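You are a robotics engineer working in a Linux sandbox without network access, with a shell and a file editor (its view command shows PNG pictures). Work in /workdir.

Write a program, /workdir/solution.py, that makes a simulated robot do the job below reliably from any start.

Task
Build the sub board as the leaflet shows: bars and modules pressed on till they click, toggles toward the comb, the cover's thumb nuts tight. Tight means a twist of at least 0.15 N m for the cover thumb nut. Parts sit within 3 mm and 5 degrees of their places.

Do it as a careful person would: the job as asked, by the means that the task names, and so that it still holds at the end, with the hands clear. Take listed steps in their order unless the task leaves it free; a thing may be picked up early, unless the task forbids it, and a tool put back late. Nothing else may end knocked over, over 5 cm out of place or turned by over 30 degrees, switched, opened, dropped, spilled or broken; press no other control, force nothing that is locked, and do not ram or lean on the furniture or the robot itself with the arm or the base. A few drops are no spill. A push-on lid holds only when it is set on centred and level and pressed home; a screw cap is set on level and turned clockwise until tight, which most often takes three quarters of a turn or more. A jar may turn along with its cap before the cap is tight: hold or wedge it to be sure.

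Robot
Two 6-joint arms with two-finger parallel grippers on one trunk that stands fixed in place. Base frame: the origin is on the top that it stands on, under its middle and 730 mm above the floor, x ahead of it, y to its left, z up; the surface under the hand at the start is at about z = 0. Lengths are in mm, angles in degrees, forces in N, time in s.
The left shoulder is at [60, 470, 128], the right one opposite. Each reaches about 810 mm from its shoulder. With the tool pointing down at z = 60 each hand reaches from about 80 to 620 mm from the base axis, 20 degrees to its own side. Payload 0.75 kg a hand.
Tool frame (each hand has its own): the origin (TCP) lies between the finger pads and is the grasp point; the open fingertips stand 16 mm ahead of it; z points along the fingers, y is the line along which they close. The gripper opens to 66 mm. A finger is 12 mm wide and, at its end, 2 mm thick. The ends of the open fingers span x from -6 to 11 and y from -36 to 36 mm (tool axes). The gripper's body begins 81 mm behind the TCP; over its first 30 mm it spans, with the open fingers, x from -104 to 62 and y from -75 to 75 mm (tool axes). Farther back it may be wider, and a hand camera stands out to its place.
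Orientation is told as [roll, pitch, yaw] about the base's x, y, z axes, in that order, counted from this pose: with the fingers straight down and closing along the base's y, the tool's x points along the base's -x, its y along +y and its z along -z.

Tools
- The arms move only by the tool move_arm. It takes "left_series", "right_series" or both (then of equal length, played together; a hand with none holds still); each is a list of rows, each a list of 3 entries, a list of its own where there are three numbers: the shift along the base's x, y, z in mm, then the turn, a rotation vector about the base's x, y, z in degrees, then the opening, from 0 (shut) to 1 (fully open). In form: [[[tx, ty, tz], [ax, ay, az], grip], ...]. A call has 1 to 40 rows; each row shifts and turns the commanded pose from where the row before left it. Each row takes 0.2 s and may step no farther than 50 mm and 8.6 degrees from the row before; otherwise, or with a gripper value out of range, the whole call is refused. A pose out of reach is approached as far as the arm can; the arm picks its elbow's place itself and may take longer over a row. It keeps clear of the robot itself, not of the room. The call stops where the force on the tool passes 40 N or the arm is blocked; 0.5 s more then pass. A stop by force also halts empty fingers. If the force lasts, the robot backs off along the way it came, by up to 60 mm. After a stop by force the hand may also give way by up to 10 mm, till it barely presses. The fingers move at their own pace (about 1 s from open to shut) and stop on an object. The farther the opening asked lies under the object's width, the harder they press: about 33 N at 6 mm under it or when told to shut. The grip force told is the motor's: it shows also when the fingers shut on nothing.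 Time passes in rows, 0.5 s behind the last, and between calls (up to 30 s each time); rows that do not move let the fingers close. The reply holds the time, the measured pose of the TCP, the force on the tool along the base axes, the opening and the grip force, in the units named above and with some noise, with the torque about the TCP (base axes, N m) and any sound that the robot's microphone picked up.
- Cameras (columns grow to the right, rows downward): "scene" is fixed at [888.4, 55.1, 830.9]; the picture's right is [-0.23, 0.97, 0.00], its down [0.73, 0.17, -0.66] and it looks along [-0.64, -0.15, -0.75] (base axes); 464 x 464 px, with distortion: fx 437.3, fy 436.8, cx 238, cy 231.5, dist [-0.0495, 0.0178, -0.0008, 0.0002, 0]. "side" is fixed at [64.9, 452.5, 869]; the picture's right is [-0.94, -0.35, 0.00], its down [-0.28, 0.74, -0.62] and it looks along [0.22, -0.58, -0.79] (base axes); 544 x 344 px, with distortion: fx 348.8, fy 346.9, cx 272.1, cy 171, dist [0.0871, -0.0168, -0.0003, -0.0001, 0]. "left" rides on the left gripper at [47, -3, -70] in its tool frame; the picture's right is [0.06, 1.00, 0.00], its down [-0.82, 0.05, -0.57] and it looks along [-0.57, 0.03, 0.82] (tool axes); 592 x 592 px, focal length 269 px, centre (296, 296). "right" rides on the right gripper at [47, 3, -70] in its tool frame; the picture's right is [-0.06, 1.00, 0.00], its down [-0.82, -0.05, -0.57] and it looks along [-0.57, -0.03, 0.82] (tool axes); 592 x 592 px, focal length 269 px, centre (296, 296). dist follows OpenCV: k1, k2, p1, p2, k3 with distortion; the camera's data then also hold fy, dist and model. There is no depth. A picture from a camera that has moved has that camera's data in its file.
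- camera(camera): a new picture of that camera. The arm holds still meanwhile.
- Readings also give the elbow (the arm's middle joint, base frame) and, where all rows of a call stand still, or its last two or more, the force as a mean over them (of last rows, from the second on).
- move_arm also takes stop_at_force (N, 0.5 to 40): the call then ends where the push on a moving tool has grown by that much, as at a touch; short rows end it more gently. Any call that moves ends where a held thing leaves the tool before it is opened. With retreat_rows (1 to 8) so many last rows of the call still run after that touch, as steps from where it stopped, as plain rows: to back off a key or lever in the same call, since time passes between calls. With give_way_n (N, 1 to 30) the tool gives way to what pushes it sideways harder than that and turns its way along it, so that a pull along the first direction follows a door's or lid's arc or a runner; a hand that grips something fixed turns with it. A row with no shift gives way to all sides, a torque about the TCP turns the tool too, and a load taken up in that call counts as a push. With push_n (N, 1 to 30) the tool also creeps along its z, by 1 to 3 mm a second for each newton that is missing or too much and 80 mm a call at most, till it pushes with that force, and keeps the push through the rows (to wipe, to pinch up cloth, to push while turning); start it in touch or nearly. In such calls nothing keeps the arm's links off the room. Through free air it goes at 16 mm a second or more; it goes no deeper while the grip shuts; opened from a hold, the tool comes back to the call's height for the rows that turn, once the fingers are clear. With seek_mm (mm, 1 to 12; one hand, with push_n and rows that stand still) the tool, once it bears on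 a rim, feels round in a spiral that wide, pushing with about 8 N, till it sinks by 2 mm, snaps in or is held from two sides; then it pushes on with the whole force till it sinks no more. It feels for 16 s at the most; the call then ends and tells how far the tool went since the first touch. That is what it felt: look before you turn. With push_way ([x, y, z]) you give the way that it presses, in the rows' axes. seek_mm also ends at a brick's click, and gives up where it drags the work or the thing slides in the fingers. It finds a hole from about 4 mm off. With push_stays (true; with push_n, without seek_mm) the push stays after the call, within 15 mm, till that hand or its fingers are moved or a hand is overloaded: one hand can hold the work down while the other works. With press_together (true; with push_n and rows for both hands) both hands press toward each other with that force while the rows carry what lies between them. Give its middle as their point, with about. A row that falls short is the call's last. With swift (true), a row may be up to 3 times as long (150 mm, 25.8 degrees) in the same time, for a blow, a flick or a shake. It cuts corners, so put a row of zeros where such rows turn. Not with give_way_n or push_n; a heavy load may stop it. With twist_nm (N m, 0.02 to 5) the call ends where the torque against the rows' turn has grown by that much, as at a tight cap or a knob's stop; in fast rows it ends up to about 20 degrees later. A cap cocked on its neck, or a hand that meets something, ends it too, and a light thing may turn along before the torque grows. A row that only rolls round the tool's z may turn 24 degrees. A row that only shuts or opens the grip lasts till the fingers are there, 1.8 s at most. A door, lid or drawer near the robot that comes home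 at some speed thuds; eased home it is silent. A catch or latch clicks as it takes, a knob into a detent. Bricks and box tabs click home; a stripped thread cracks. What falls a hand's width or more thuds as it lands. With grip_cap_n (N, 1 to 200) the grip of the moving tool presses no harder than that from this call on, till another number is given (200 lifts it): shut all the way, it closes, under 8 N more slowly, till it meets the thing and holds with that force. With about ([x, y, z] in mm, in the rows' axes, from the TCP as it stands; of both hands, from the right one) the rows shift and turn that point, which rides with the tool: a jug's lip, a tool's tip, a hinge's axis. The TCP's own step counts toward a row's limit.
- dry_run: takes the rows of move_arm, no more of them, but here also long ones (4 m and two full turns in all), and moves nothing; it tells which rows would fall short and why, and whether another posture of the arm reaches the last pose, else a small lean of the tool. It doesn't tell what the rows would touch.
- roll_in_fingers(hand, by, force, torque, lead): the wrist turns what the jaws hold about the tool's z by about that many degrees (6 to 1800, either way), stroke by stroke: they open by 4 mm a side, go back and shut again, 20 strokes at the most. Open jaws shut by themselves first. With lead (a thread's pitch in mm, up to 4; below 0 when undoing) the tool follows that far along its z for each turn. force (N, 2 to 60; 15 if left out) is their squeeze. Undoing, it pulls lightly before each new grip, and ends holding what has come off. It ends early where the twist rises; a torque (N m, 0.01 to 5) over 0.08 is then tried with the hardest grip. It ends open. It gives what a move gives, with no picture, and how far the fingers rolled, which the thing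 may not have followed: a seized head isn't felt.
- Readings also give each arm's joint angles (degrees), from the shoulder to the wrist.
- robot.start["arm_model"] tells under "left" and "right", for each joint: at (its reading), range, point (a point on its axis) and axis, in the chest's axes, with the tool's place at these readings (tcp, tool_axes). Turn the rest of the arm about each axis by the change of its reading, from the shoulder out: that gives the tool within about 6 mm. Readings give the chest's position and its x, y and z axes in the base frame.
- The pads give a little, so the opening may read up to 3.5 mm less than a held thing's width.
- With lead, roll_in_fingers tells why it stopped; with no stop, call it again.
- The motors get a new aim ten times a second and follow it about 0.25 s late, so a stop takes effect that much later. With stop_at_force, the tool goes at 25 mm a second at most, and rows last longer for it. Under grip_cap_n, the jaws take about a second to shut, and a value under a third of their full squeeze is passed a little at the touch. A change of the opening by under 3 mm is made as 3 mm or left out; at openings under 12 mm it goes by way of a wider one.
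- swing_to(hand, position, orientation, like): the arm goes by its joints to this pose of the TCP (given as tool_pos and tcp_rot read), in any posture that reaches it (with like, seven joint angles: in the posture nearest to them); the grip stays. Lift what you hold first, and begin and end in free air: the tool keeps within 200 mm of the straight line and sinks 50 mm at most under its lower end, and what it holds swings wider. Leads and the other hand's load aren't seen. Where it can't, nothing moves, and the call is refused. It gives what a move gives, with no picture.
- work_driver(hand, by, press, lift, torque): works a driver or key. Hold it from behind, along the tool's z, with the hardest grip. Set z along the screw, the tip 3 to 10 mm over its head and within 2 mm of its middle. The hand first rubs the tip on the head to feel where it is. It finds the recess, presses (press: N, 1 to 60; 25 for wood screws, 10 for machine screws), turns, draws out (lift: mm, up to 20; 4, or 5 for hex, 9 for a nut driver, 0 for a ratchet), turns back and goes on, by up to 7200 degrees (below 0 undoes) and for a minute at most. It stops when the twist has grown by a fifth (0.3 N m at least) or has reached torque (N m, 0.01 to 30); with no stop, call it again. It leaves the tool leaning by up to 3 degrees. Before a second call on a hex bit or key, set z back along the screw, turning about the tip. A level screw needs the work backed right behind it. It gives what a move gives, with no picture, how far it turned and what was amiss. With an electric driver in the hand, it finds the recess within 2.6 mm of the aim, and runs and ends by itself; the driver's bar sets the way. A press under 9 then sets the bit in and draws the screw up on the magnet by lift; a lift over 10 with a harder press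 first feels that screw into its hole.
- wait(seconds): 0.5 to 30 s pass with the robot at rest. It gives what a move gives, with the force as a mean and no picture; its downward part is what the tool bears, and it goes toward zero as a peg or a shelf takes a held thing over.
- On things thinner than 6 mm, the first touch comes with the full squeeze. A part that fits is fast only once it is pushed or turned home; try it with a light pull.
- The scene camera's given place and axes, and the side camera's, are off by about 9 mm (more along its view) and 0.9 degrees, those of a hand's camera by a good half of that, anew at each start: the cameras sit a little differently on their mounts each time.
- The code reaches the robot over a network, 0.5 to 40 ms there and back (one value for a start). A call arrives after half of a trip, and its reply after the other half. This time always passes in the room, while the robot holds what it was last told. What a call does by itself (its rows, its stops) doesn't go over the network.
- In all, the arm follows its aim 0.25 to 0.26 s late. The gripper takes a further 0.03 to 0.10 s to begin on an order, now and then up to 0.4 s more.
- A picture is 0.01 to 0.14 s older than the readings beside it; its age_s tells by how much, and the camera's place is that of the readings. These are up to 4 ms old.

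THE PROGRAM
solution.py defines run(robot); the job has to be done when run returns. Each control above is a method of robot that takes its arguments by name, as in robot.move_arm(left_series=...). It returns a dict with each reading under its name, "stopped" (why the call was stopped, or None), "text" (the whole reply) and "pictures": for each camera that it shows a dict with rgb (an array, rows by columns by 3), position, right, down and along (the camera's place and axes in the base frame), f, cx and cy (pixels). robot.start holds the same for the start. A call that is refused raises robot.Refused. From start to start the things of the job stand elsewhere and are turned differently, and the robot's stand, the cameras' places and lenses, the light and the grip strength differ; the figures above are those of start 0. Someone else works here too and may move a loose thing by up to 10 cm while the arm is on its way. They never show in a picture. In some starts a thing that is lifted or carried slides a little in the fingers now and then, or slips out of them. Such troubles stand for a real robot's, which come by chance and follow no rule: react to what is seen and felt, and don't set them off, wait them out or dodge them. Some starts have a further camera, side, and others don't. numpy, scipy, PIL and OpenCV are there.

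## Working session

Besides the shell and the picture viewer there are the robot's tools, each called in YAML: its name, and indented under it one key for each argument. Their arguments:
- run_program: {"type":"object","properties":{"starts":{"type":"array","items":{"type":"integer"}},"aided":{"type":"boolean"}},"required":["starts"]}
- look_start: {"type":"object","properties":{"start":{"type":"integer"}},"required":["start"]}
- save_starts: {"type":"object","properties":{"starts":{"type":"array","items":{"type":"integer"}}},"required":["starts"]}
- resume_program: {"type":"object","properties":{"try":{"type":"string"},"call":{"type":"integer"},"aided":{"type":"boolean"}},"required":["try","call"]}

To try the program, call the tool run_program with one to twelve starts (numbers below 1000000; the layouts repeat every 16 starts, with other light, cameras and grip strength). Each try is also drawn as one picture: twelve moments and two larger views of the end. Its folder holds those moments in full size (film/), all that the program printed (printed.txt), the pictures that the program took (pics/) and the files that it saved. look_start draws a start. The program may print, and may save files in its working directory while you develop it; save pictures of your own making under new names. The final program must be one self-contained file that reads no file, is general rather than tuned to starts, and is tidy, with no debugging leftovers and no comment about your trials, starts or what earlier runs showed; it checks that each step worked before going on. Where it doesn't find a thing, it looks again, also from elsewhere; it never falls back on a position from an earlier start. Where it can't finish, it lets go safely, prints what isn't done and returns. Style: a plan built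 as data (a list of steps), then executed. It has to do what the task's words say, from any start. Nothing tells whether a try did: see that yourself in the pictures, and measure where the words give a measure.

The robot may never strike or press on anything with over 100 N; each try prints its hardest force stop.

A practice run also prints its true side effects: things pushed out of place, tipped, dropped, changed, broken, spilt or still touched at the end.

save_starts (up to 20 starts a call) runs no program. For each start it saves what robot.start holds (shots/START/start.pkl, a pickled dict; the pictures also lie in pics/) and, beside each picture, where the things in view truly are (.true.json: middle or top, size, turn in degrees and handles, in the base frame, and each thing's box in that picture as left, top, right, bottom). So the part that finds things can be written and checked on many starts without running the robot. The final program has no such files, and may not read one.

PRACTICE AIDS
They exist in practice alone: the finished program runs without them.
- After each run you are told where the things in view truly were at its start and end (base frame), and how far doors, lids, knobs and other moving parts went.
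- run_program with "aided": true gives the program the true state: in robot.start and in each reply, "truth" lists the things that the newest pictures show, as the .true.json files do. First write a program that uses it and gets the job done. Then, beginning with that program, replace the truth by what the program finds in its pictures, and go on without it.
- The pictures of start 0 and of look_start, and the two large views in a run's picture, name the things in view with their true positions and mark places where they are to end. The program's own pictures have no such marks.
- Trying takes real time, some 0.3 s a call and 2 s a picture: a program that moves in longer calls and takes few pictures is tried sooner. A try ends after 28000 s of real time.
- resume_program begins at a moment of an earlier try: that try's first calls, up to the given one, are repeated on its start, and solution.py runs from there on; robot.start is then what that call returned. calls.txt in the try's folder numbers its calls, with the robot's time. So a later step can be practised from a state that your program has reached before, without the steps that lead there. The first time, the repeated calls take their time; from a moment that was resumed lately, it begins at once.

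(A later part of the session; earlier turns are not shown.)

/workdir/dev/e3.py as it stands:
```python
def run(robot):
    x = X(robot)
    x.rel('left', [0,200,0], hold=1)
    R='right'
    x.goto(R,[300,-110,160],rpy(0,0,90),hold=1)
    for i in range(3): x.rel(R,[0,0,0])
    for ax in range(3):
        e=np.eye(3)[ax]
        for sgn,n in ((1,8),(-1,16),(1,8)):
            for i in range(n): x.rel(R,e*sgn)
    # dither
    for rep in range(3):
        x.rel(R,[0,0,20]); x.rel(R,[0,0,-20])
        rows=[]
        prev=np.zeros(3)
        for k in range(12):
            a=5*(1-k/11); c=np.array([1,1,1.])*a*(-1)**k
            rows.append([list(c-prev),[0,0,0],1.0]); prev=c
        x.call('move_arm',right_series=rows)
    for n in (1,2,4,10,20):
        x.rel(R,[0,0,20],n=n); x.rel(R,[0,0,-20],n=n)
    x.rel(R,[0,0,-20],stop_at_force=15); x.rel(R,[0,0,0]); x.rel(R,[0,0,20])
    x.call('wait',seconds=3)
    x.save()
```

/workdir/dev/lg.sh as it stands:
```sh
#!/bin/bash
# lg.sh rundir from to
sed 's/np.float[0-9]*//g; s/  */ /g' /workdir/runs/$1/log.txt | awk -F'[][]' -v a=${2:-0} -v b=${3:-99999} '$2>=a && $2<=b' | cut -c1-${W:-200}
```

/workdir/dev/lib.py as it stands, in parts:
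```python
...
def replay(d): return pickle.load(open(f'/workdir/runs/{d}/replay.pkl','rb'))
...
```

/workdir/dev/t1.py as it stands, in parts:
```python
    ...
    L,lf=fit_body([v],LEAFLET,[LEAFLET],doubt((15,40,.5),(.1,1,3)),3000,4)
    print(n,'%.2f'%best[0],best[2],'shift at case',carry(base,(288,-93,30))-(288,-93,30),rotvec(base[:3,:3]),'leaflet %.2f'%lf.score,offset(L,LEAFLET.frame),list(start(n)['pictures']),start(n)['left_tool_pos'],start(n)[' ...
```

```bash
cd /workdir/dev; cat x6.py; cat lib.py | head -120; cat u2.py u4.py
```

```text
def tr(*names): return str([(t['centre'],t['yaw'],t['tilt'],t['foot_top_z']) for t in REC.log[-1][2].get('truth',[]) if any(n in t['name'] for n in names)]).replace('.0','')
def spin(arm,deg,rows,**o):
    q=arm.commanded()+np.linspace(0,deg,rows+1)[1:,None]*np.eye(6)[5]
    return arm.play(linkage(arm.shoulder,q)[0],**o)
def tighten(bench,arm):
    t=arm.tool()
    for stroke in range(10):
        done=False
        while arm.joints[5]<140:
            spin(arm,16,2)
            tq=np.array(arm.reply['right_wrist_torque'])@arm.reading[:3,2]
            dbg('spin',stroke,arm.joints[5],arm.commanded()[5]-arm.joints[5],tq,arm.force,offset(arm.tool(),t)[:3],tr('nut','sub board'),arm.clicked)
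            if abs(tq)>0.4: done=True;break
        arm.set_opening(40)
        arm.held=None
        if done: break
        spin(arm,-150-arm.joints[5],16); dbg('back',np.array(arm.reply['right_wrist_torque'])@arm.reading[:3,2])
        arm.set_opening(0)
        dbg('regrip',arm.opening,offset(arm.tool(),t)[:3])
    arm.move(shifted(arm.tool(), 40 * Z))
def main(robot):
    bench, plan = Bench(robot, make_parts()), make_plan()
    bench.survey()
    bench.parts.sort(key=lambda p:'nut' in p.name and p.frame is not None and p.frame[1,3]>-400 and -1)
    for step in plan[-3:]:
        carry_out(bench, step); checkpoint(bench, step); dbg(tr('nut','sub board'))
    arm=bench.arms['right']
    for p,yaw in (((222,7,95),None),((354,-193,95),None),((288,-93,90),None)):
        bench.look_at(arm,p,150,yaw)
import sys,glob,pickle,os,time
for _f in sorted(glob.glob('/workdir/dev/src/*.py')): exec(compile(open(_f).read(),_f,'exec'))
np.set_printoptions(precision=2,suppress=True,linewidth=220)
_s=open('/workdir/dev/ba.py').read(); exec(_s[_s.index('def overlay'):_s.index('class Par')])
def start(n): return pickle.load(open(f'/workdir/shots/{n}/start.pkl','rb'))
def unpack(p): return dict(p,rgb=cv2.imdecode(p['rgb'],1))
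def replay(d): return pickle.load(open(f'/workdir/runs/{d}/replay.pkl','rb'))
def rundir(pat): return os.path.basename(sorted(glob.glob(f'/workdir/runs/{pat}'))[-1])
def survey(n):
    """views of layout n"""
    d=rundir(f'01[12]_start{112+n}'); R=replay(d); out,base,mounts,bases=pickle.load(open(f'/workdir/runs/{d}/views.pkl','rb')); vs=[]
    for side,i,frame,bl,loc,j in out:
        v=View(unpack(R[i][2]['pictures'][side]),frame,bl); v.side=side; v.name=f'{n}{side[0]}{len(vs)}'; v.located=loc; vs.append(v)
    return vs,bases,R
import re
def truth(n):
    txt=open('/workdir/truth_all.txt').read().split('== start ')[1:]; sh={2:-50,10:50,11:50,13:50}.get(n,0); out=[]
    for l in [t for t in txt if int(t.split()[0])==n][0].splitlines()[1:]:
        m=re.match(r'\s*(.*?) (\[.*?\]) (\[.*?\]) (\S+) (\S+) (\[.*?\])',l)
        out.append((m[1],np.array(eval(m[2]),float)-[0,sh,0],float(m[4]),float(m[5])))
    return out
def versus(name,shape,frame,T):
    c=carry(frame,shape.middle); ts=[t for t in T if t[0] in name]; t=min(ts,key=lambda t:np.linalg.norm(t[1]-c))
    return c-t[1],t[3],angle(frame[:3,2],Z),t[2],np.degrees(np.arctan2(-frame[1,1],-frame[0,1]))
def snaps(d):
    R=replay(d); out=[]
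    for tag,i,side,frame,bl,F,*more in pickle.load(open(f'/workdir/runs/{d}/views.pkl','rb')):
        v=View(unpack(R[i][2]['pictures'][side]),frame,bl); v.name=str(i); v.tag=tag; v.i=i; v.F=F; v.side=side; v.more=more; out.append(v)
    return {v.i:v for v in out},R
def bodies_of(v):
    ps=make_parts()
    for p in ps: p.frame=v.F[p.name]
    return [p for p in ps if p.frame is not None]
def track(d,side):
    R=replay(d); S=np.array([60,470 if side=='left' else -470,127.9])
    def rd(r): return pose(r[side+'_tool_pos'],Rotation.from_euler('xyz',r[side+'_tcp_rot'],degrees=True).as_matrix()@FINGERS_DOWN)
    cmd=rd(R[0][2]); out=[]
    for i,(name,kw,r) in enumerate(R):
        if name!='move_arm' or side+'_series' not in kw: continue
        if r['stopped']: break
        path=[solve_joints(S,cmd)]
        for t,a,g in kw[side+'_series']: cmd=nudged(cmd,np.r_[t,a]); path.append(solve_joints(S,cmd))
        q=solve_joints(S,rd(r)); out.append((i,np.array(path),q,np.r_[r[side+'_ft_force'],r[side+'_wrist_torque']],r['time'],gravity_load(S,q)))
    return out
def dbg(*a): pass
from lib import *
d=sys.argv[1]
V,R=snaps(d); ks=sorted(V)
for a,b in zip(ks,ks[1:]):
    v=V[a]
    if v.tag and V[b].tag==v.tag and len(sys.argv)>2 and sys.argv[2] in v.tag:
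        w=V[b]; p=[p for p in bodies_of(w) if p.name==w.tag][0]
        ts=[t for t in R[b][2]['truth'] if t['name'] in p.name]
        if not ts: continue
        t=min(ts,key=lambda t:np.linalg.norm(np.array(t['centre'])-p.middle()))
        z=p.corners()[:,2]
        print(b,p.name[:12],p.middle(),p.middle()-t['centre'],'tilt',round(angle(p.frame[:3,2],Z),1),t['tilt'],'ft',np.array([z.min(),z.max()])-t['foot_top_z'])
from lib import *
d=sys.argv[1]; names=sys.argv[2].split(',')
R=replay(d); last=None
for i in range(int(sys.argv[3]) if len(sys.argv)>3 else 0,min(len(R),int(sys.argv[4]) if len(sys.argv)>4 else 99999)):
    t=[(t['name'][:9],t['centre'],t['yaw'],t['tilt'],t['foot_top_z']) for t in R[i][2].get('truth',[]) if any(n in t['name'] for n in names) and ('entry' not in t['name'] or abs(t['centre'][1]+93)<9 or len(names)==1)]
    if t!=last and t: print(i,R[i][0][:4],str(t).replace('.0','').replace("'",''))
    last=t
```

```bash
cd /workdir/dev; wc -l ../runs/017_start3/log.txt; W=170 ./lg.sh 017_start3 200 9999 | head -120; ls ../runs
```

```text
383 ../runs/017_start3/log.txt
[200] spin 6 88.90 1.97 0.00 [0.9 5.8 3.1] [-2.92 1.6 -6.92] [([288, -92, 75], -91, 0, [47, 102]), ([130, -340, 9], 16, 0, [0, 17])] False
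[201] spin 6 104.71 2.16 -0.07 [1.8 5.7 6.1] [-2.74 1.81 -7.11] [([287, -93, 75], -91, 0, [47, 102]), ([130, -340, 9], 16, 0, [0, 17])] False
[202] spin 6 120.02 2.85 -0.18 [ 0.9 2.3 -0.6] [-1.97 2.41 -7.04] [([287, -93, 75], -91, 0, [47, 103]), ([130, -340, 9], 16, 0, [0, 17])] False
[203] spin 6 135.06 3.81 -0.33 [3.2 8. 3.8] [-1.36 2.55 -6.94] [([287, -93, 77], -91, 1, [47, 106]), ([130, -340, 9], 16, 0, [0, 17])] False
[204] spin 6 151.94 2.93 -0.27 [ 3.5 10.5 6.2] [-1.04 2.95 -6.95] [([286, -93, 77], -91, 1, [47, 107]), ([130, -340, 9], 16, 0, [0, 17])] False
[206] back 0.11
[207] regrip 22.80 [ 1.63 0.04 -6.53]
[208] spin 7 -134.50 1.81 -0.06 [1.8 6.3 7.2] [ 1.76 -0.09 -6.52] [([289, -95, 75], -90, 0, [47, 102]), ([130, -340, 9], 16, 0, [0, 17])] False
[209] spin 7 -118.42 1.73 -0.08 [-0.9 -2.6 1.3] [ 1.87 -0.43 -6.62] [([289, -95, 75], -90, 0, [47, 102]), ([130, -340, 9], 16, 0, [0, 17])] False
[210] spin 7 -102.61 1.92 -0.00 [-2.2 -4. 0.3] [ 1.83 -0.65 -6.7 ] [([289, -95, 75], -90, 0, [47, 102]), ([130, -340, 9], 16, 0, [0, 17])] False
[211] spin 7 -86.56 1.87 -0.03 [-1.4 -3.6 1.7] [ 1.67 -0.86 -6.68] [([289, -95, 75], -90, 0, [47, 102]), ([130, -340, 9], 16, 0, [0, 17])] False
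[212] spin 7 -70.60 1.92 -0.06 [-0.4 -1.9 1.2] [ 1.48 -1.09 -6.94] [([289, -95, 75], -90, 0, [47, 102]), ([130, -340, 9], 16, 0, [0, 17])] False
[213] spin 7 -54.87 2.18 -0.04 [-1.6 -4.9 0.2] [ 1.17 -1.36 -6.95] [([289, -95, 75], -90, 0, [47, 103]), ([130, -340, 9], 16, 0, [0, 17])] False
[214] spin 7 -38.47 1.78 -0.06 [-1.1 -3.5 0.1] [ 0.95 -1.41 -7.29] [([289, -95, 75], -90, 0, [47, 103]), ([130, -340, 9], 16, 0, [0, 17])] False
[215] spin 7 -23.05 2.36 -0.12 [ 0.2 -1.3 0.5] [ 0.43 -1.42 -7.34] [([288, -93, 75], -90, 0, [47, 104]), ([130, -340, 9], 16, 0, [0, 17])] False
[216] spin 7 -6.89 2.20 -0.10 [1.6 0.7 3. ] [ 0.31 -1.39 -6.99] [([287, -93, 75], -91, 0, [47, 104]), ([130, -340, 9], 16, 0, [0, 17])] False
[217] spin 7 9.14 2.17 -0.12 [-0.6 -2.7 1.5] [ 0.32 -1.64 -6.93] [([288, -93, 75], -91, 0, [47, 102]), ([130, -340, 9], 16, 0, [0, 17])] False
[218] spin 7 25.16 2.15 -0.13 [1. 1.2 5. ] [ 0.04 -1.42 -6.83] [([288, -93, 75], -91, 0, [47, 102]), ([130, -340, 9], 16, 0, [0, 17])] False
[219] spin 7 40.53 2.78 -0.19 [1.2 0.7 4.4] [-0.21 -1.11 -6.86] [([288, -93, 75], -91, 0, [47, 104]), ([130, -340, 9], 16, 0, [0, 17])] False
[220] spin 7 56.74 2.57 -0.14 [ 0.8 -0.2 6.2] [-0.43 -0.67 -6.77] [([288, -93, 75], -91, 0, [47, 102]), ([130, -340, 9], 16, 0, [0, 17])] False
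[221] spin 7 73.01 2.31 -0.11 [ 0.2 -1.3 1.1] [-0.52 -0.11 -6.93] [([288, -93, 75], -91, 0, [47, 102]), ([130, -340, 9], 16, 0, [0, 17])] False
[222] spin 7 89.26 2.05 -0.04 [ 0.7 2. -0.2] [-0.59 0.69 -7.18] [([287, -93, 75], -91, 0, [47, 102]), ([130, -340, 9], 16, 0, [0, 17])] False
[223] spin 7 105.51 1.80 -0.08 [-2. -3.9 -0.2] [-0.41 1.02 -7.24] [([287, -93, 75], -91, 0, [47, 103]), ([130, -340, 9], 16, 0, [0, 17])] False
[224] spin 7 120.49 2.82 -0.13 [0.5 1.5 0.9] [-0.11 1.08 -7.35] [([287, -93, 75], -91, 0, [47, 103]), ([130, -340, 9], 16, 0, [0, 17])] False
[225] spin 7 136.11 3.20 -0.17 [3.4 7.5 4.8] [ 0.51 1.11 -6.97] [([287, -93, 75], -91, 0, [47, 103]), ([130, -340, 9], 16, 0, [0, 17])] False
[226] spin 7 152.77 2.55 -0.10 [2.4 4.5 7.2] [-0.07 1.41 -6.78] [([287, -93, 76], -91, 1, [47, 105]), ([130, -340, 9], 16, 0, [0, 17])] False
[228] back 0.11
[229] regrip 23.00 [ 5.72 3.48 -6.65]
[230] spin 8 -134.67 1.81 -0.03 [ 2.2 5.3 -0.1] [ 6.61 2. -6.54] [([288, -95, 75], -90, 0, [47, 103]), ([130, -340, 9], 16, 0, [0, 17])] False
[231] spin 8 -118.50 1.64 -0.01 [ 2.4 4.4 -0.5] [ 7.28 0.63 -6.66] [([288, -95, 75], -90, 0, [47, 103]), ([130, -340, 9], 16, 0, [0, 17])] False
[232] spin 8 -102.64 1.79 -0.02 [ 1. -3.6 0.9] [ 7.31 -1.22 -6.75] [([288, -95, 75], -90, 0, [47, 102]), ([130, -340, 9], 16, 0, [0, 17])] False
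[233] spin 8 -86.79 1.94 -0.05 [ 0.7 -2.7 2.1] [ 7.42 -2.96 -6.85] [([288, -94, 75], -90, 0, [47, 102]), ([130, -340, 9], 16, 0, [0, 17])] False
[234] spin 8 -71.02 2.17 -0.11 [ 0.9 -1.1 5.5] [ 6.6 -4.47 -6.65] [([288, -94, 75], -90, 0, [47, 102]), ([130, -340, 9], 16, 0, [0, 17])] False
[235] spin 8 -55.19 2.34 -0.11 [ 1. -1.2 7.9] [ 5.14 -5.79 -6.75] [([288, -94, 75], -90, 0, [47, 102]), ([130, -340, 9], 16, 0, [0, 17])] False
[236] spin 8 -39.27 2.42 -0.08 [-1.1 -7.1 4.7] [ 3.74 -5.94 -6.8 ] [([288, -94, 75], -90, 0, [47, 102]), ([130, -340, 9], 16, 0, [0, 17])] False
[237] spin 8 -23.30 2.45 -0.10 [-2.4 -8. 7.1] [ 1.94 -6.58 -6.8 ] [([288, -94, 75], -90, 0, [47, 102]), ([130, -340, 9], 16, 0, [0, 17])] False
[238] spin 8 -7.06 2.20 -0.08 [ -4.7 -12.4 3.8] [ 0.12 -6.05 -6.97] [([288, -94, 75], -90, 0, [47, 103]), ([130, -340, 9], 16, 0, [0, 17])] False
[239] spin 8 8.78 2.36 -0.06 [ -5.1 -14.8 2.3] [-1.79 -5.62 -7. ] [([287, -92, 75], -90, 0, [47, 103]), ([130, -340, 9], 16, 0, [0, 17])] False
[240] spin 8 24.58 2.56 -0.07 [ -2.9 -10.8 4.8] [-3.41 -4.33 -7.18] [([287, -92, 75], -91, 0, [47, 103]), ([130, -340, 9], 16, 0, [0, 17])] False
[241] spin 8 39.73 3.41 -0.15 [-3.6 -9.4 6.2] [-5.45 -3.86 -6.74] [([287, -92, 75], -91, 0, [47, 102]), ([130, -340, 9], 16, 0, [0, 17])] False
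[242] spin 8 53.15 6.00 -0.60 [-0.9 -3.4 10.1] [-7.29 -2.77 -6.93] [([287, -92, 75], -91, 0, [47, 102]), ([130, -340, 9], 16, 0, [0, 17])] False
[246] RESULT cover thumb nut 0 0.75 [ 0.68 -0.48 -0.03 1.1 -0.18 -0.01] []
[246] CHECKPOINT cover thumb nut
[246] [([287, -92, 75], -91, 0, [47, 102]), ([130, -340, 9], 16, 0, [0, 17])]
[246] LEG cover thumb nut 1 right (0, 0, 10.5) True [ 354. -193. 90.] 0.02
[250] examine cover thumb nut 1 [((0.85), (0.67)), ((0.81), (0.48))] [0.8] [-0.23 0.75 -1.18 1.85 3.6 -0.02]
[253] descent [ -0.11 0.4 -42.96 0.74 0.89 -0.71] [0.2 0.1 3.2]
[254] LEG cover thumb nut 1 right (0, 0, 10.5) False [ 430. -480. 14.96] 12.08
[260] examine cover thumb nut 1 [((0.78), (0.7)), ((0.81), (0.48))] [0.8] [-0.29 0. 0.94 0.73 0.72 -0.01]
[263] descent [ 1.95 0.7 -12.17 0.16 0.04 0.97] [-0.3 0.9 3.9]
[264] LEG cover thumb nut 1 right (0, 0, 10.5) False [ 480. -420. 14.96] 11.22
[270] examine cover thumb nut 1 [((0.76), (0.66)), ((0.76), (0.49))] [0.72] [ 0.73 -0.51 0.22 -2.51 -4.28 -0.12]
[273] descent [ 1.48 2.17 -34.16 -0.04 -0.79 -0.02] [-0.1 1.2 3.9]
[274] LEG cover thumb nut 1 right (0, 0, 10.5) True [ 354. -193. 90.] 0.08
[280] examine cover thumb nut 1 [((0.82), (0.71)), ((0.82), (0.52))] [0.8] [-0.44 0.21 -0.49 0.62 3.81 -0. ]
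[283] descent [ 2.57 0.54 -53.53 0.83 1.1 -0.32] [0.2 2.1 3. ]
[284] LEG cover thumb nut 1 right (0, 0, 10.5) True [ 354. -193. 90.] 3.88
[290] examine cover thumb nut 1 [((0.85), (0.67)), ((0.79), (0.47))] [0.79] [ 0.26 -0.43 -0.28 -0.97 -1.02 0.03]
[293] descent [ 1.47 1.91 -55.63 0.29 -0.85 0.01] [ 1.9 -0.5 4.5]
[294] LEG cover thumb nut 1 right (0, 0, 10.5) True [ 354. -193. 90.] 2.82
[300] examine cover thumb nut 1 [((0.83), (0.73)), ((0.8), (0.52))] [0.8] [ 1.76 -1. -0.6 -3.3 -6.85 0.15]
[303] descent [ 2.14 0.57 -22.6 0.09 -0.87 -0.63] [1.1 0.2 4.3]
[304] LEG cover thumb nut 1 right (0, 0, 10.5) False [ 430. -480. 14.96] 18.67
[310] examine cover thumb nut 1 [((0.78), (0.73)), ((0.82), (0.51))] [0.77] [ 0.7 1.19 1.23 4.45 -2.7 0.54]
[313] descent [ 1.22 2.41 0.93 0.35 -0.18 -0.31] [0.7 1.3 3.8]
[315] grip 23.80 25 [-0.78 -0.4 0.07 0.19 0.14 -0.38] [ 0.48 0.55 0.33 0.09 -0.11 0.02]
[317] in hand cover thumb nut 1 0.58 44.55 [ 0.98 0.29 0.57 -0.16 2.68 -0.04] [0.18 0.18 0.6 1.42 0.9 1.01]
[319] in hand cover thumb nut 1 0.64 42.46 [-0.35 0.03 0.08 -0.04 -3.22 -0.01] [0.18 0.13 0.58 0.48 1.32 0.5 ]
[321] set down [-0.71 -0.73 0.14 0.12 0.23 0.06] [1.5 0.5 9.2]
[324] LEG cover thumb nut 1 right (0, 0, 10.5) True [ 354. -193. 90.] 0.00
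[329] examine cover thumb nut 1 [((0.54), (0.62)), ((0.47), (0.45))] [0.46] [ 0.66 1.93 -0.36 0.07 -0.11 0.02]
[332] descent [-0.66 0.13 -0.04 -0.05 -0.05 0.11] [ 1.9 -0.5 3.4]
[333] grip 23.30 25 [-0.32 0.37 1.23 0.02 0.11 0.66] [-0.38 -0.23 -1.27 -0.07 -0.16 -0.56]
[335] in hand cover thumb nut 1 0.86 40.59 [ 0.48 -0.04 1.01 -0.03 5.12 0. ] [0.31 0.16 0.55 0.88 1.08 1. ]
[337] in hand cover thumb nut 1 0.73 40.09 [ 0.07 -0.06 -0.37 -0.02 -0.17 0. ] [0.32 0.2 0.53 0.69 0.97 0.5 ]
[339] in hand cover thumb nut 1 0.76 40.02 [-0. 0. 0.11 -0.03 0.23 0. ] [0.31 0.2 0.51 0.68 0.96 0.5 ]
[342] lined up 3 [ 0.01 -0.15 1.16 -0.16 0.09 -0.05]
[343] sunk [-0.96 0.52 -3.35 -0.3 0.25 0.11] [1.4 1.4 3.5]
[344] lowered [-0.93 0.37 -3.13 -0.43 0.28 0.09] [ 1.4 1.1 13.6]
[345] in hand cover thumb nut 1 0.82 38.98 [-0.21 0.05 0.64 0.02 0.45 -0. ] [0.32 0.2 0.51 0.69 1.02 0.5 ]
[345] by vision [ 0.92 0.15 2.59 0.2 0.06 -0. ]
[346] spin 0 29.38 0.51 -0.03 [-0.3 -1. 9.5] [-0.05 0.16 -0.16] [([287, -92, 75], -91, 0, [47, 102]), ([354, -193, 103], -56, 0, [94, 111])] False
[347] spin 0 45.33 0.55 -0.09 [ 2.2 0.9 12.4] [ 0.01 0.17 -0.13] [([287, -92, 75], -91, 0, [47, 102]), ([354, -193, 103], -73, 0, [94, 111])] False
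[348] spin 0 61.31 0.58 -0.06 [-0.7 -1.2 10.4] [-0.15 0.29 -0.28] [([288, -92, 75], -91, 0, [47, 102]), ([354, -193, 103], -89, 0, [94, 111])] False
[349] spin 0 77.44 0.44 -0.07 [-1.3 -2.7 9. ] [-0.14 0.3 -0.45] [([287, -92, 75], -91, 0, [47, 102]), ([354, -193, 103], -105, 0, [94, 111])] False
[350] spin 0 93.23 0.66 -0.03 [-1.6 -2.2 8.1] [-0.14 0.34 -0.49] [([287, -92, 75], -91, 0, [47, 102]), ([354, -193, 102], -122, 0, [94, 111])] False
[351] spin 0 109.34 0.54 -0.05 [ 0.6 -1.3 9.1] [-0.08 0.3 -0.59] [([287, -92, 75], -91, 0, [47, 102]), ([354, -193, 102], -139, 0, [94, 111])] False
[352] spin 0 125.58 0.30 -0.08 [-0.8 -2.3 8.8] [-0.1 0.3 -0.61] [([288, -92, 75], -91, 0, [47, 102]), ([354, -193, 102], -155, 0, [94, 111])] False
[353] spin 0 141.41 0.47 -0.07 [-2.8 -1.9 6.1] [ 0.09 0.3 -1.02] [([288, -92, 75], -91, 0, [47, 102]), ([354, -193, 102], -171, 0, [94, 111])] False
[355] back 0.01
[356] regrip 23.80 [-1.88 -0.14 -4.98]
[357] spin 1 -135.00 0.60 -0.06 [1. 0.9 1.8] [-2.06 0.29 -4.93] [([288, -92, 75], -91, 0, [47, 102]), ([354, -193, 102], 173, 0, [94, 111])] False
[358] spin 1 -118.88 0.48 -0.06 [1.4 1.4 1.8] [-2.08 0.71 -5. ] [([287, -92, 75], -91, 0, [47, 102]), ([353, -193, 102], 157, 0, [94, 111])] False
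[359] spin 1 -103.07 0.68 -0.09 [2. 2.1 0.9] [-1.9 1.23 -5.53] [([287, -92, 75], -91, 0, [47, 102]), ([353, -193, 102], 141, 0, [94, 111])] False
[360] spin 1 -86.89 0.50 -0.07 [2.2 2.7 2.5] [-1.54 1.58 -5.42] [([287, -92, 75], -91, 0, [47, 102]), ([353, -193, 102], 124, 0, [94, 111])] False
[361] spin 1 -70.83 0.44 -0.09 [1.7 1.7 0.8] [-0.96 1.84 -5.41] [([287, -92, 75], -91, 0, [47, 102]), ([353, -193, 102], 107, 0, [94, 111])] False
[362] spin 1 -54.46 0.07 -0.05 [1.8 1.5 0.2] [-0.5 1.83 -5.19] [([287, -92, 75], -91, 0, [47, 103]), ([353, -193, 102], 90, 0, [94, 111])] False
[363] spin 1 -39.09 0.70 -0.13 [ 2.3 1.2 -0.7] [-0.14 1.53 -5.1 ] [([287, -92, 75], -91, 0, [47, 103]), ([353, -193, 102], 74, 0, [94, 111])] False
[364] spin 1 -23.02 0.63 -0.05 [2.7 2.4 1.5] [ 0.43 1.48 -5.27] [([287, -92, 75], -91, 0, [47, 102]), ([353, -193, 102], 57, 0, [94, 111])] False
[365] spin 1 -6.78 0.38 -0.06 [2.6 3.9 2.2] [ 0.72 1.14 -5.27] [([287, -92, 75], -91, 0, [47, 102]), ([353, -194, 102], 40, 0, [94, 111])] False
[366] spin 1 8.74 0.87 -0.07 [3.6 3.5 2.8] [ 0.85 0.51 -5.36] [([287, -92, 75], -91, 0, [47, 102]), ([353, -194, 102], 23, 0, [93, 111])] False
[367] spin 1 25.58 0.03 -0.11 [4.5 3.2 2.7] [ 0.93 0.13 -5.41] [([287, -92, 75], -91, 0, [47, 102]), ([353, -194, 102], 5, 0, [93, 110])] False
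[368] spin 1 41.06 0.55 -0.09 [1.5 0.6 2. ] [ 0.94 -0.18 -5.32] [([287, -92, 75], -91, 0, [47, 102]), ([353, -194, 102], -11, 0, [93, 110])] False
[369] spin 1 57.33 0.27 -0.06 [5.1 1.9 4.6] [ 0.86 -0.47 -5.42] [([287, -92, 75], -91, 0, [47, 102]), ([353, -194, 102], -29, 0, [93, 110])] False
[370] spin 1 73.27 0.34 -0.09 [3.2 0.2 0.4] [ 0.82 -0.7 -5.45] [([287, -92, 75], -91, 0, [47, 102]), ([353, -194, 102], -45, 0, [93, 110])] False
[371] spin 1 89.48 0.13 -0.02 [4.7 0.1 4.4] [ 0.61 -0.92 -5.56] [([287, -92, 75], -91, 0, [47, 102]), ([353, -194, 102], -63, 0, [93, 110])] False
[372] spin 1 105.29 0.32 -0.05 [ 4.1 1.4 -0.2] [ 0.21 -1.19 -6. ] [([287, -92, 75], -91, 0, [47, 102]), ([353, -194, 102], -80, 0, [93, 110])] False
[373] spin 1 121.44 0.16 -0.05 [0.7 0.7 1.6] [-0.05 -1.17 -6.21] [([287, -92, 75], -91, 0, [47, 102]), ([353, -194, 102], -97, 0, [93, 110])] False
[374] spin 1 137.41 0.20 -0.08 [2.3 0.2 1.4] [-0.31 -0.77 -6.02] [([287, -92, 75], -91, 0, [47, 102]), ([353, -193, 102], -114, 0, [93, 110])] False
[375] spin 1 153.48 0.12 -0.06 [ 1.5 -0.1 2.8] [-0.46 -0.76 -6.17] [([287, -92, 75], -91, 0, [47, 102]), ([353, -193, 102], -131, 0, [93, 110])] False
[377] back 0.09
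[378] regrip 23.50 [-1.23 -0.1 -6.76]
[379] spin 2 -134.85 0.34 -0.07 [-0.4 -0.2 -0.6] [-1.4 0.13 -6.71] [([287, -92, 75], -91, 0, [47, 102]), ([353, -193, 102], -146, 0, [93, 110])] False
[380] spin 2 -118.61 0.11 -0.08 [-0.5 1. 0.5] [-1.42 0.46 -6.66] [([287, -92, 75], -91, 0, [47, 102]), ([353, -193, 102], -163, 0, [93, 110])] False
[381] spin 2 -102.87 0.37 -0.05 [-0.4 -0.7 0.3] [-1.39 0.74 -6.59] [([287, -92, 75], -91, 0, [47, 103]), ([353, -193, 102], -180, 0, [93, 110])] False
[382] spin 2 -86.48 -0.02 -0.03 [1.5 0.1 0.4] [-1.14 1.05 -6.53] [([287, -92, 75], -91, 0, [47, 103]), ([353, -194, 102], 163, 0, [93, 110])] False
[383] spin 2 -70.81 0.31 -0.10 [ 4. 4. -0.3] [-0.84 1.1 -6.31] [([287, -92, 75], -91, 0, [47, 103]), ([353, -194, 102], 147, 0, [93, 110])] False
[384] spin 2 -54.48 -0.02 -0.02 [0.7 0.8 0.5] [-0.6 1.08 -6.22] [([287, -92, 75], -91, 0, [47, 103]), ([353, -194, 102], 129, 0, [93, 110])] False
[385] spin 2 -38.58 0.08 -0.10 [3. 1.6 0.4] [-0.14 0.78 -6.41] [([287, -93, 75], -91, 0, [47, 103]), ([353, -194, 102], 112, 0, [93, 110])] False
[386] spin 2 -22.51 0.01 -0.08 [2. 3.3 0.5] [-0.05 0.28 -6.03] [([287, -93, 75], -91, 0, [47, 102]), ([353, -194, 101], 93, 0, [93, 110])] False
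002_start14
003_start0
004_start0
005_start0
006_start8
007_start3
008_start3
009_start106
010_start106
010_start107
011_start112
011_start113
011_start114
011_start115
012_start116
012_start117
012_start118
012_start119
012_start120
012_start121
012_start122
012_start123
012_start124
012_start125
012_start126
012_start127
013_start129
013_start138
014_start129
015_start0
015_start3
016_start0
017_start3
```

```bash
cd /workdir/dev; W=170 ./lg.sh 017_start3 395 9999 | grep -E "regrip|back|RESULT|spin . (-134|-135|15|14)" | cut -c1-170; W=170 ./lg.sh 017_start3 395 9999 | tail -22;  W=170 ./lg.sh 017_start3 246 315 | grep -i said | head; python3 - <<'E'
from lib import *
R=replay('017_start3')
for i in range(250,264):
    n,kw,r=R[i]; print(i,n,r.get('right_tool_pos'),r.get('stopped'), len(kw.get('right_series',[])), r.get('right_joint angles'))
E
```

```text
[397] spin 2 153.55 -0.05 -0.09 [1.9 1.4 0.8] [-0.13 -0.36 -7.33] [([287, -93, 75], -91, 0, [47, 102]), ([353, -194, 101], -89, 0, [93, 110])] False
[399] back 0.01
[400] regrip 23.30 [-2.11 -0.26 -7.51]
[401] spin 3 -134.27 0.01 -0.03 [-1.4 -0.7 0.1] [-2.3 0.25 -7.4 ] [([287, -93, 75], -91, 0, [47, 102]), ([353, -194, 101], -106, 0, [92, 109])] False
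[419] spin 3 153.90 -0.15 -0.08 [0.7 2. 2.7] [-0.5 -1.31 -8.33] [([287, -93, 75], -91, 0, [47, 102]), ([353, -194, 100], -44, 0, [92, 109])] False
[421] back 0.01
[422] regrip 23.30 [-1.91 -0.37 -7.52]
[423] spin 4 -134.39 -0.62 -0.01 [1.7 0.8 0.2] [-1.95 0.1 -7.5 ] [([287, -92, 75], -91, 0, [47, 102]), ([353, -193, 100], -60, 0, [92, 109])] False
[441] spin 4 153.32 -0.32 -0.07 [2.6 0.6 1.3] [-0.88 -1.3 -8.61] [([287, -93, 75], -91, 0, [47, 102]), ([353, -194, 100], 1, 0, [91, 108])] False
[443] back -0.00
[444] regrip 23.30 [-2.08 -0.66 -7.58]
[445] spin 5 -134.75 -0.39 -0.08 [3.1 3.1 2.3] [-2.18 -0.24 -7.56] [([287, -93, 75], -91, 0, [47, 102]), ([353, -194, 100], -15, 0, [91, 108])] False
[463] spin 5 154.00 -1.13 0.03 [-0.2 -0.7 0.5] [-0.78 -1.1 -8.42] [([287, -93, 75], -91, 0, [47, 102]), ([353, -194, 99], 46, 0, [90, 107])] False
[465] back 0.00
[466] regrip 23.30 [-2. -0.93 -7.49]
[467] spin 6 -134.58 -0.79 -0.09 [0.4 1.3 0.9] [-2.12 -0.51 -7.48] [([287, -93, 75], -91, 0, [47, 102]), ([353, -194, 99], 30, 0, [90, 107])] False
[485] spin 6 153.80 -1.16 -0.02 [-0.6 -1.7 -0.8] [-0.79 -1.28 -8.6 ] [([287, -93, 75], -91, 0, [47, 102]), ([353, -194, 98], 90, 0, [90, 107])] False
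[487] back 0.00
[488] regrip 23.30 [-1.62 -0.24 -7.49]
[489] spin 7 -134.60 -0.87 -0.04 [-0.4 0.3 0.3] [-1.77 -0.11 -7.33] [([287, -93, 75], -91, 0, [47, 102]), ([353, -194, 98], 74, 0, [90, 107])] False
[502] RESULT cover thumb nut 1 0.81 [ 0.93 -0.39 -0.64 -0.93 -1.6 0. ] [([353.0, -194.0, 98.0], -71.0, 0)]
[480] spin 6 73.14 -0.51 -0.06 [6.5 4.7 3.4] [ 0.03 -1.02 -7.86] [([287, -93, 75], -91, 0, [47, 102]), ([353, -194, 98], 172, 0, [90, 107])] False
[481] spin 6 89.24 -0.61 -0.10 [4.5 2.5 0.4] [ 0.1 -1.27 -8.01] [([287, -93, 75], -91, 0, [47, 102]), ([353, -194, 98], 156, 0, [90, 107])] False
[482] spin 6 105.70 -1.06 -0.03 [6. 2.6 2.7] [-0.08 -1.42 -8.12] [([287, -93, 75], -91, 0, [47, 102]), ([353, -194, 98], 139, 0, [90, 107])] False
[483] spin 6 121.58 -0.95 -0.06 [2.6 0.8 1.8] [-0.57 -1.27 -8.42] [([287, -93, 75], -91, 0, [47, 102]), ([353, -194, 98], 123, 0, [90, 107])] False
[484] spin 6 137.72 -1.08 -0.09 [3.2 1.2 2.4] [-0.72 -1.38 -8.52] [([287, -93, 75], -91, 0, [47, 102]), ([353, -194, 98], 106, 0, [90, 107])] False
[485] spin 6 153.80 -1.16 -0.02 [-0.6 -1.7 -0.8] [-0.79 -1.28 -8.6 ] [([287, -93, 75], -91, 0, [47, 102]), ([353, -194, 98], 90, 0, [90, 107])] False
[487] back 0.00
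[488] regrip 23.30 [-1.62 -0.24 -7.49]
[489] spin 7 -134.60 -0.87 -0.04 [-0.4 0.3 0.3] [-1.77 -0.11 -7.33] [([287, -93, 75], -91, 0, [47, 102]), ([353, -194, 98], 74, 0, [90, 107])] False
[490] spin 7 -118.52 -0.95 -0.06 [ 0.3 -1.1 -0.4] [-1.78 0.09 -7.4 ] [([287, -93, 75], -91, 0, [47, 102]), ([353, -194, 98], 57, 0, [90, 107])] False
[491] spin 7 -102.58 -0.89 -0.06 [1.6 1.5 0. ] [-1.68 0.26 -7.35] [([287, -93, 75], -91, 0, [47, 103]), ([353, -194, 98], 40, 0, [90, 107])] False
[492] spin 7 -86.47 -1.00 -0.08 [ 2.2 1.3 -0.2] [-1.57 0.18 -7.23] [([287, -93, 75], -91, 0, [47, 103]), ([353, -194, 98], 23, 0, [90, 107])] False
[493] spin 7 -70.58 -0.89 -0.06 [1.6 2.1 0.1] [-1.21 0.14 -7.12] [([287, -93, 75], -91, 0, [47, 103]), ([353, -194, 98], 5, 0, [90, 107])] False
[494] spin 7 -54.39 -1.08 -0.05 [2.1 0.7 0.1] [-1.08 0.06 -6.99] [([287, -93, 75], -91, 0, [47, 103]), ([353, -194, 98], -12, 0, [90, 107])] False
[495] spin 7 -38.64 -0.83 -0.04 [1.7 0.5 0.9] [-0.88 -0.02 -6.95] [([287, -93, 75], -91, 0, [47, 103]), ([353, -194, 98], -29, 0, [90, 107])] False
[496] spin 7 -23.40 -0.07 -0.23 [ 4.9 2.6 -0.7] [-0.34 -0.1 -6.88] [([287, -93, 75], -91, 0, [47, 103]), ([353, -194, 98], -44, 0, [90, 107])] False
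[497] spin 7 -8.55 1.08 -0.37 [ 3.1 0.9 -0.7] [-0.38 -0.2 -7.01] [([287, -93, 75], -91, 0, [47, 103]), ([353, -194, 99], -58, 0, [90, 107])] False
[498] spin 7 6.13 2.40 -0.61 [2.8 0.8 0. ] [-0.55 -0.45 -7.22] [([287, -93, 75], -91, 0, [47, 103]), ([353, -194, 99], -71, 0, [90, 107])] False
[502] RESULT cover thumb nut 1 0.81 [ 0.93 -0.39 -0.64 -0.93 -1.6 0. ] [([353.0, -194.0, 98.0], -71.0, 0)]
[502] CHECKPOINT cover thumb nut
[502] [([287, -93, 75], -91, 0, [47, 102]), ([353, -194, 98], -71, 0, [89, 106])]
[508] cpu 52.83
250 camera None None 0 None
251 move_arm [117.5, -339.3, 142.2] None 1 [56.8, -40.6, 0.0, 140.9, 6.9, 81.0, 33.1]
252 move_arm [121.3, -337.6, 66.4] None 9 [53.2, -33.3, 0.0, 152.8, 9.9, 62.0, 28.3]
253 move_arm [121.2, -337.7, 66.2] None 7 [53.2, -33.2, 0.0, 152.8, 9.9, 61.9, 28.3]
254 move_arm [120.1, -337.7, 146.1] None 9 [51.0, -41.3, 0.0, 140.9, 10.7, 81.1, 27.6]
255 move_arm [119.8, -337.1, 147.1] None 1 [50.8, -41.3, 0.0, 140.8, 11.0, 81.2, 27.4]
256 move_arm [144.5, -332.9, 74.4] None 12 [51.9, -21.7, 0.0, 143.7, 5.6, 69.3, 54.2]
257 swing_to [143.7, -333.3, 71.9] None 0 [51.9, -21.1, 0.0, 143.9, 5.8, 69.0, 54.9]
258 camera None None 0 None
259 move_arm [112.4, -337.6, 124.2] None 24 [68.3, -31.3, 0.0, 139.7, 0.1, 82.4, -42.1]
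260 camera None None 0 None
261 move_arm [112.1, -337.7, 122.6] None 1 [68.2, -30.7, 0.0, 139.8, 0.1, 82.3, -42.2]
262 move_arm [115.5, -337.6, 38.9] None 8 [67.3, -20.4, 0.0, 150.8, -0.1, 59.9, -40.7]
263 move_arm [115.3, -338.5, 35.0] None 4 [67.3, -19.8, 0.0, 151.3, -0.1, 58.9, -40.8]
```

```bash
cd /workdir/dev; python3 - <<'E'
from lib import *
R=replay('017_start3')
for i in (252,253,262,263,272,273,283,313):
    n,kw,r=R[i]; print(i,n,r.get('right_tool_pos'),r.get('right_tcp_rot'),r['right_joint angles'],[l for l in r['text'].splitlines() if not l.startswith(('left','right','chest','time'))], np.sum([x[0] for x in kw['right_series']],0))
print(R[0][2]['arm_model']['right'])
print([k for k in R[5][2]])
E
W=170 ./lg.sh 015_start0 | grep -E "SAID|travel" | head -40
```

```text
252 move_arm [121.3, -337.6, 66.4] [6.7, 5.6, 20.5] [53.2, -33.3, 0.0, 152.8, 9.9, 62.0, 28.3] [] [   5.37    0.44 -103.26]
253 move_arm [121.2, -337.7, 66.2] [6.7, 5.6, 20.4] [53.2, -33.2, 0.0, 152.8, 9.9, 61.9, 28.3] [] [  2.79  -0.72 -42.96]
262 move_arm [115.5, -337.6, 38.9] [6.8, 7.8, 108.5] [67.3, -20.4, 0.0, 150.8, -0.1, 59.9, -40.7] [] [  2.53  -1.46 -84.36]
263 move_arm [115.3, -338.5, 35.0] [6.8, 7.9, 108.5] [67.3, -19.8, 0.0, 151.3, -0.1, 58.9, -40.8] [] [  2.24  -0.49 -16.38]
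272 move_arm [115.4, -346.8, 57.3] [-5.2, -11.3, -70.3] [70.4, -24.1, 0.0, 149.5, -3.3, 66.6, 142.8] [] [  1.24  -3.54 -80.98]
273 move_arm [115.4, -346.7, 56.8] [-5.2, -11.3, -70.3] [70.4, -24.0, 0.0, 149.6, -3.3, 66.5, 142.8] [] [  3.     1.   -34.36]
283 move_arm [117.6, -337.9, 77.5] [5.5, 6.4, 20.2] [55.1, -34.2, 0.0, 150.9, 9.0, 65.8, 31.3] [] [  6.3   -0.89 -53.57]
313 move_arm [118.0, -341.5, 20.7] [-2.2, 13.3, 77.7] [71.1, -15.0, 0.0, 151.8, -4.5, 56.4, -4.0] [] [  0.36  -0.91 -19.66]
{'at': [26.23, 0.65, 0.0, 82.67, 0.24, 97.51, 26.1], 'range': [[-175.0, 175.0], [-104.0, 70.0], [0.0, 0.0], [2.0, 178.0], [-175.0, 175.0], [-105.0, 126.0], [-175.0, 175.0]], 'point': [[60.0, -470.0, -48.0], [60.0, -470.0, 0.0], [60.0, -470.0, 0.0], [116.5, -442.2, 299.3], [294.7, -354.4, 322.6], [383.8, -310.5, 334.3], [382.2, -310.8, 229.5]], 'axis': [[0.0, 0.0, 1.0], [-0.4419, 0.8971, 0.0], [0.0, 0.0, 0.0], [-0.4419, 0.8971, 0.0], [0.891, 0.4389, 0.1164], [-0.4423, 0.8968, 0.0042], [-0.0148, -0.0026, -0.9999]], 'slides': [False, False, False, False, False, False, False], 'tcp': [380.9, -311.0, 134.5], 'tool_axes': [[-0.9999, -0.0019, 0.014], [-0.002, 1.0, -0.0026], [-0.014, -0.0026, -0.9999]]}
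['stopped', 'text', 'taken', 'truth', 'pictures']
[167] travel left -611.90 [ 117.14 -181.81 81.3 ]
[169] travel left -624.79 [ 119.9 -233.99 48.35]
[177] travel left -667.39 [109.14 200.43 72.05]
[185] SAID ['heard: thud']
[187] travel left -567.15 [104.72 209.97 127.5 ]
[190] travel left -647.21 [120. 190.55 70.71]
[200] travel right -532.58 [137.69 -5.79 48.92]
[209] travel right -543.17 [ 119.68 -237.42 49.5 ]
[217] travel left -614.40 [ 117.16 -181.81 81.3 ]
[219] travel left -620.42 [ 119.9 -233.99 48.35]
[227] travel left -670.37 [109.11 200.44 71.57]
[235] SAID ['heard: thud']
[237] travel left -569.23 [104.74 209.97 127.5 ]
[240] travel left -638.65 [120. 190.55 70.71]
[266] travel left -614.43 [ 117.17 -181.81 81.3 ]
[268] travel left -630.51 [ 120.1 -233.99 48.35]
[276] travel left -686.83 [119.8 187.91 70.63]
[284] travel left -593.48 [122.57 171. 124.68]
[286] travel left -497.16 [110.55 200. 70.71]
[294] travel left -693.26 [ 119.6 -237.78 51.72]
[302] SAID ['heard: thud']
[303] travel left -538.72 [260. 400. 260.]
[332] travel left -614.47 [ 117.17 -181.81 81.3 ]
[334] travel left -633.15 [ 120.1 -233.99 48.35]
[342] travel left -692.85 [119.84 188.87 72.31]
[350] travel left -598.09 [122.57 171. 124.68]
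[352] travel left -496.80 [110.55 200. 70.71]
[360] travel left -657.62 [ 119.88 -235.24 52.51]
[409] travel right -570.66 [ 104.66 -240.57 87.21]
[494] travel right -722.36 [ 113.71 -236.22 99.19]
[542] travel left -9.58 [123.66 -80.08 100.84]
[552] travel right -466.25 [122.5 -80. 103. ]
[596] travel left -12.74 [122.54 -80.06 103.1 ]
[606] travel right -466.36 [123.5 -80. 103. ]
[650] travel left -10.40 [124.18 -80. 102.72]
[660] travel right -466.32 [123.5 -80. 103. ]
[706] travel left -14.48 [122.73 -80.13 101.63]
[717] travel right -466.24 [123.5 -80. 103. ]
[764] travel left -11.74 [122.69 -80.07 102.9 ]
[765] SAID ['stopped in row 16 (left hand): the arm was blocked; the commanded pose is now the measured one']
```

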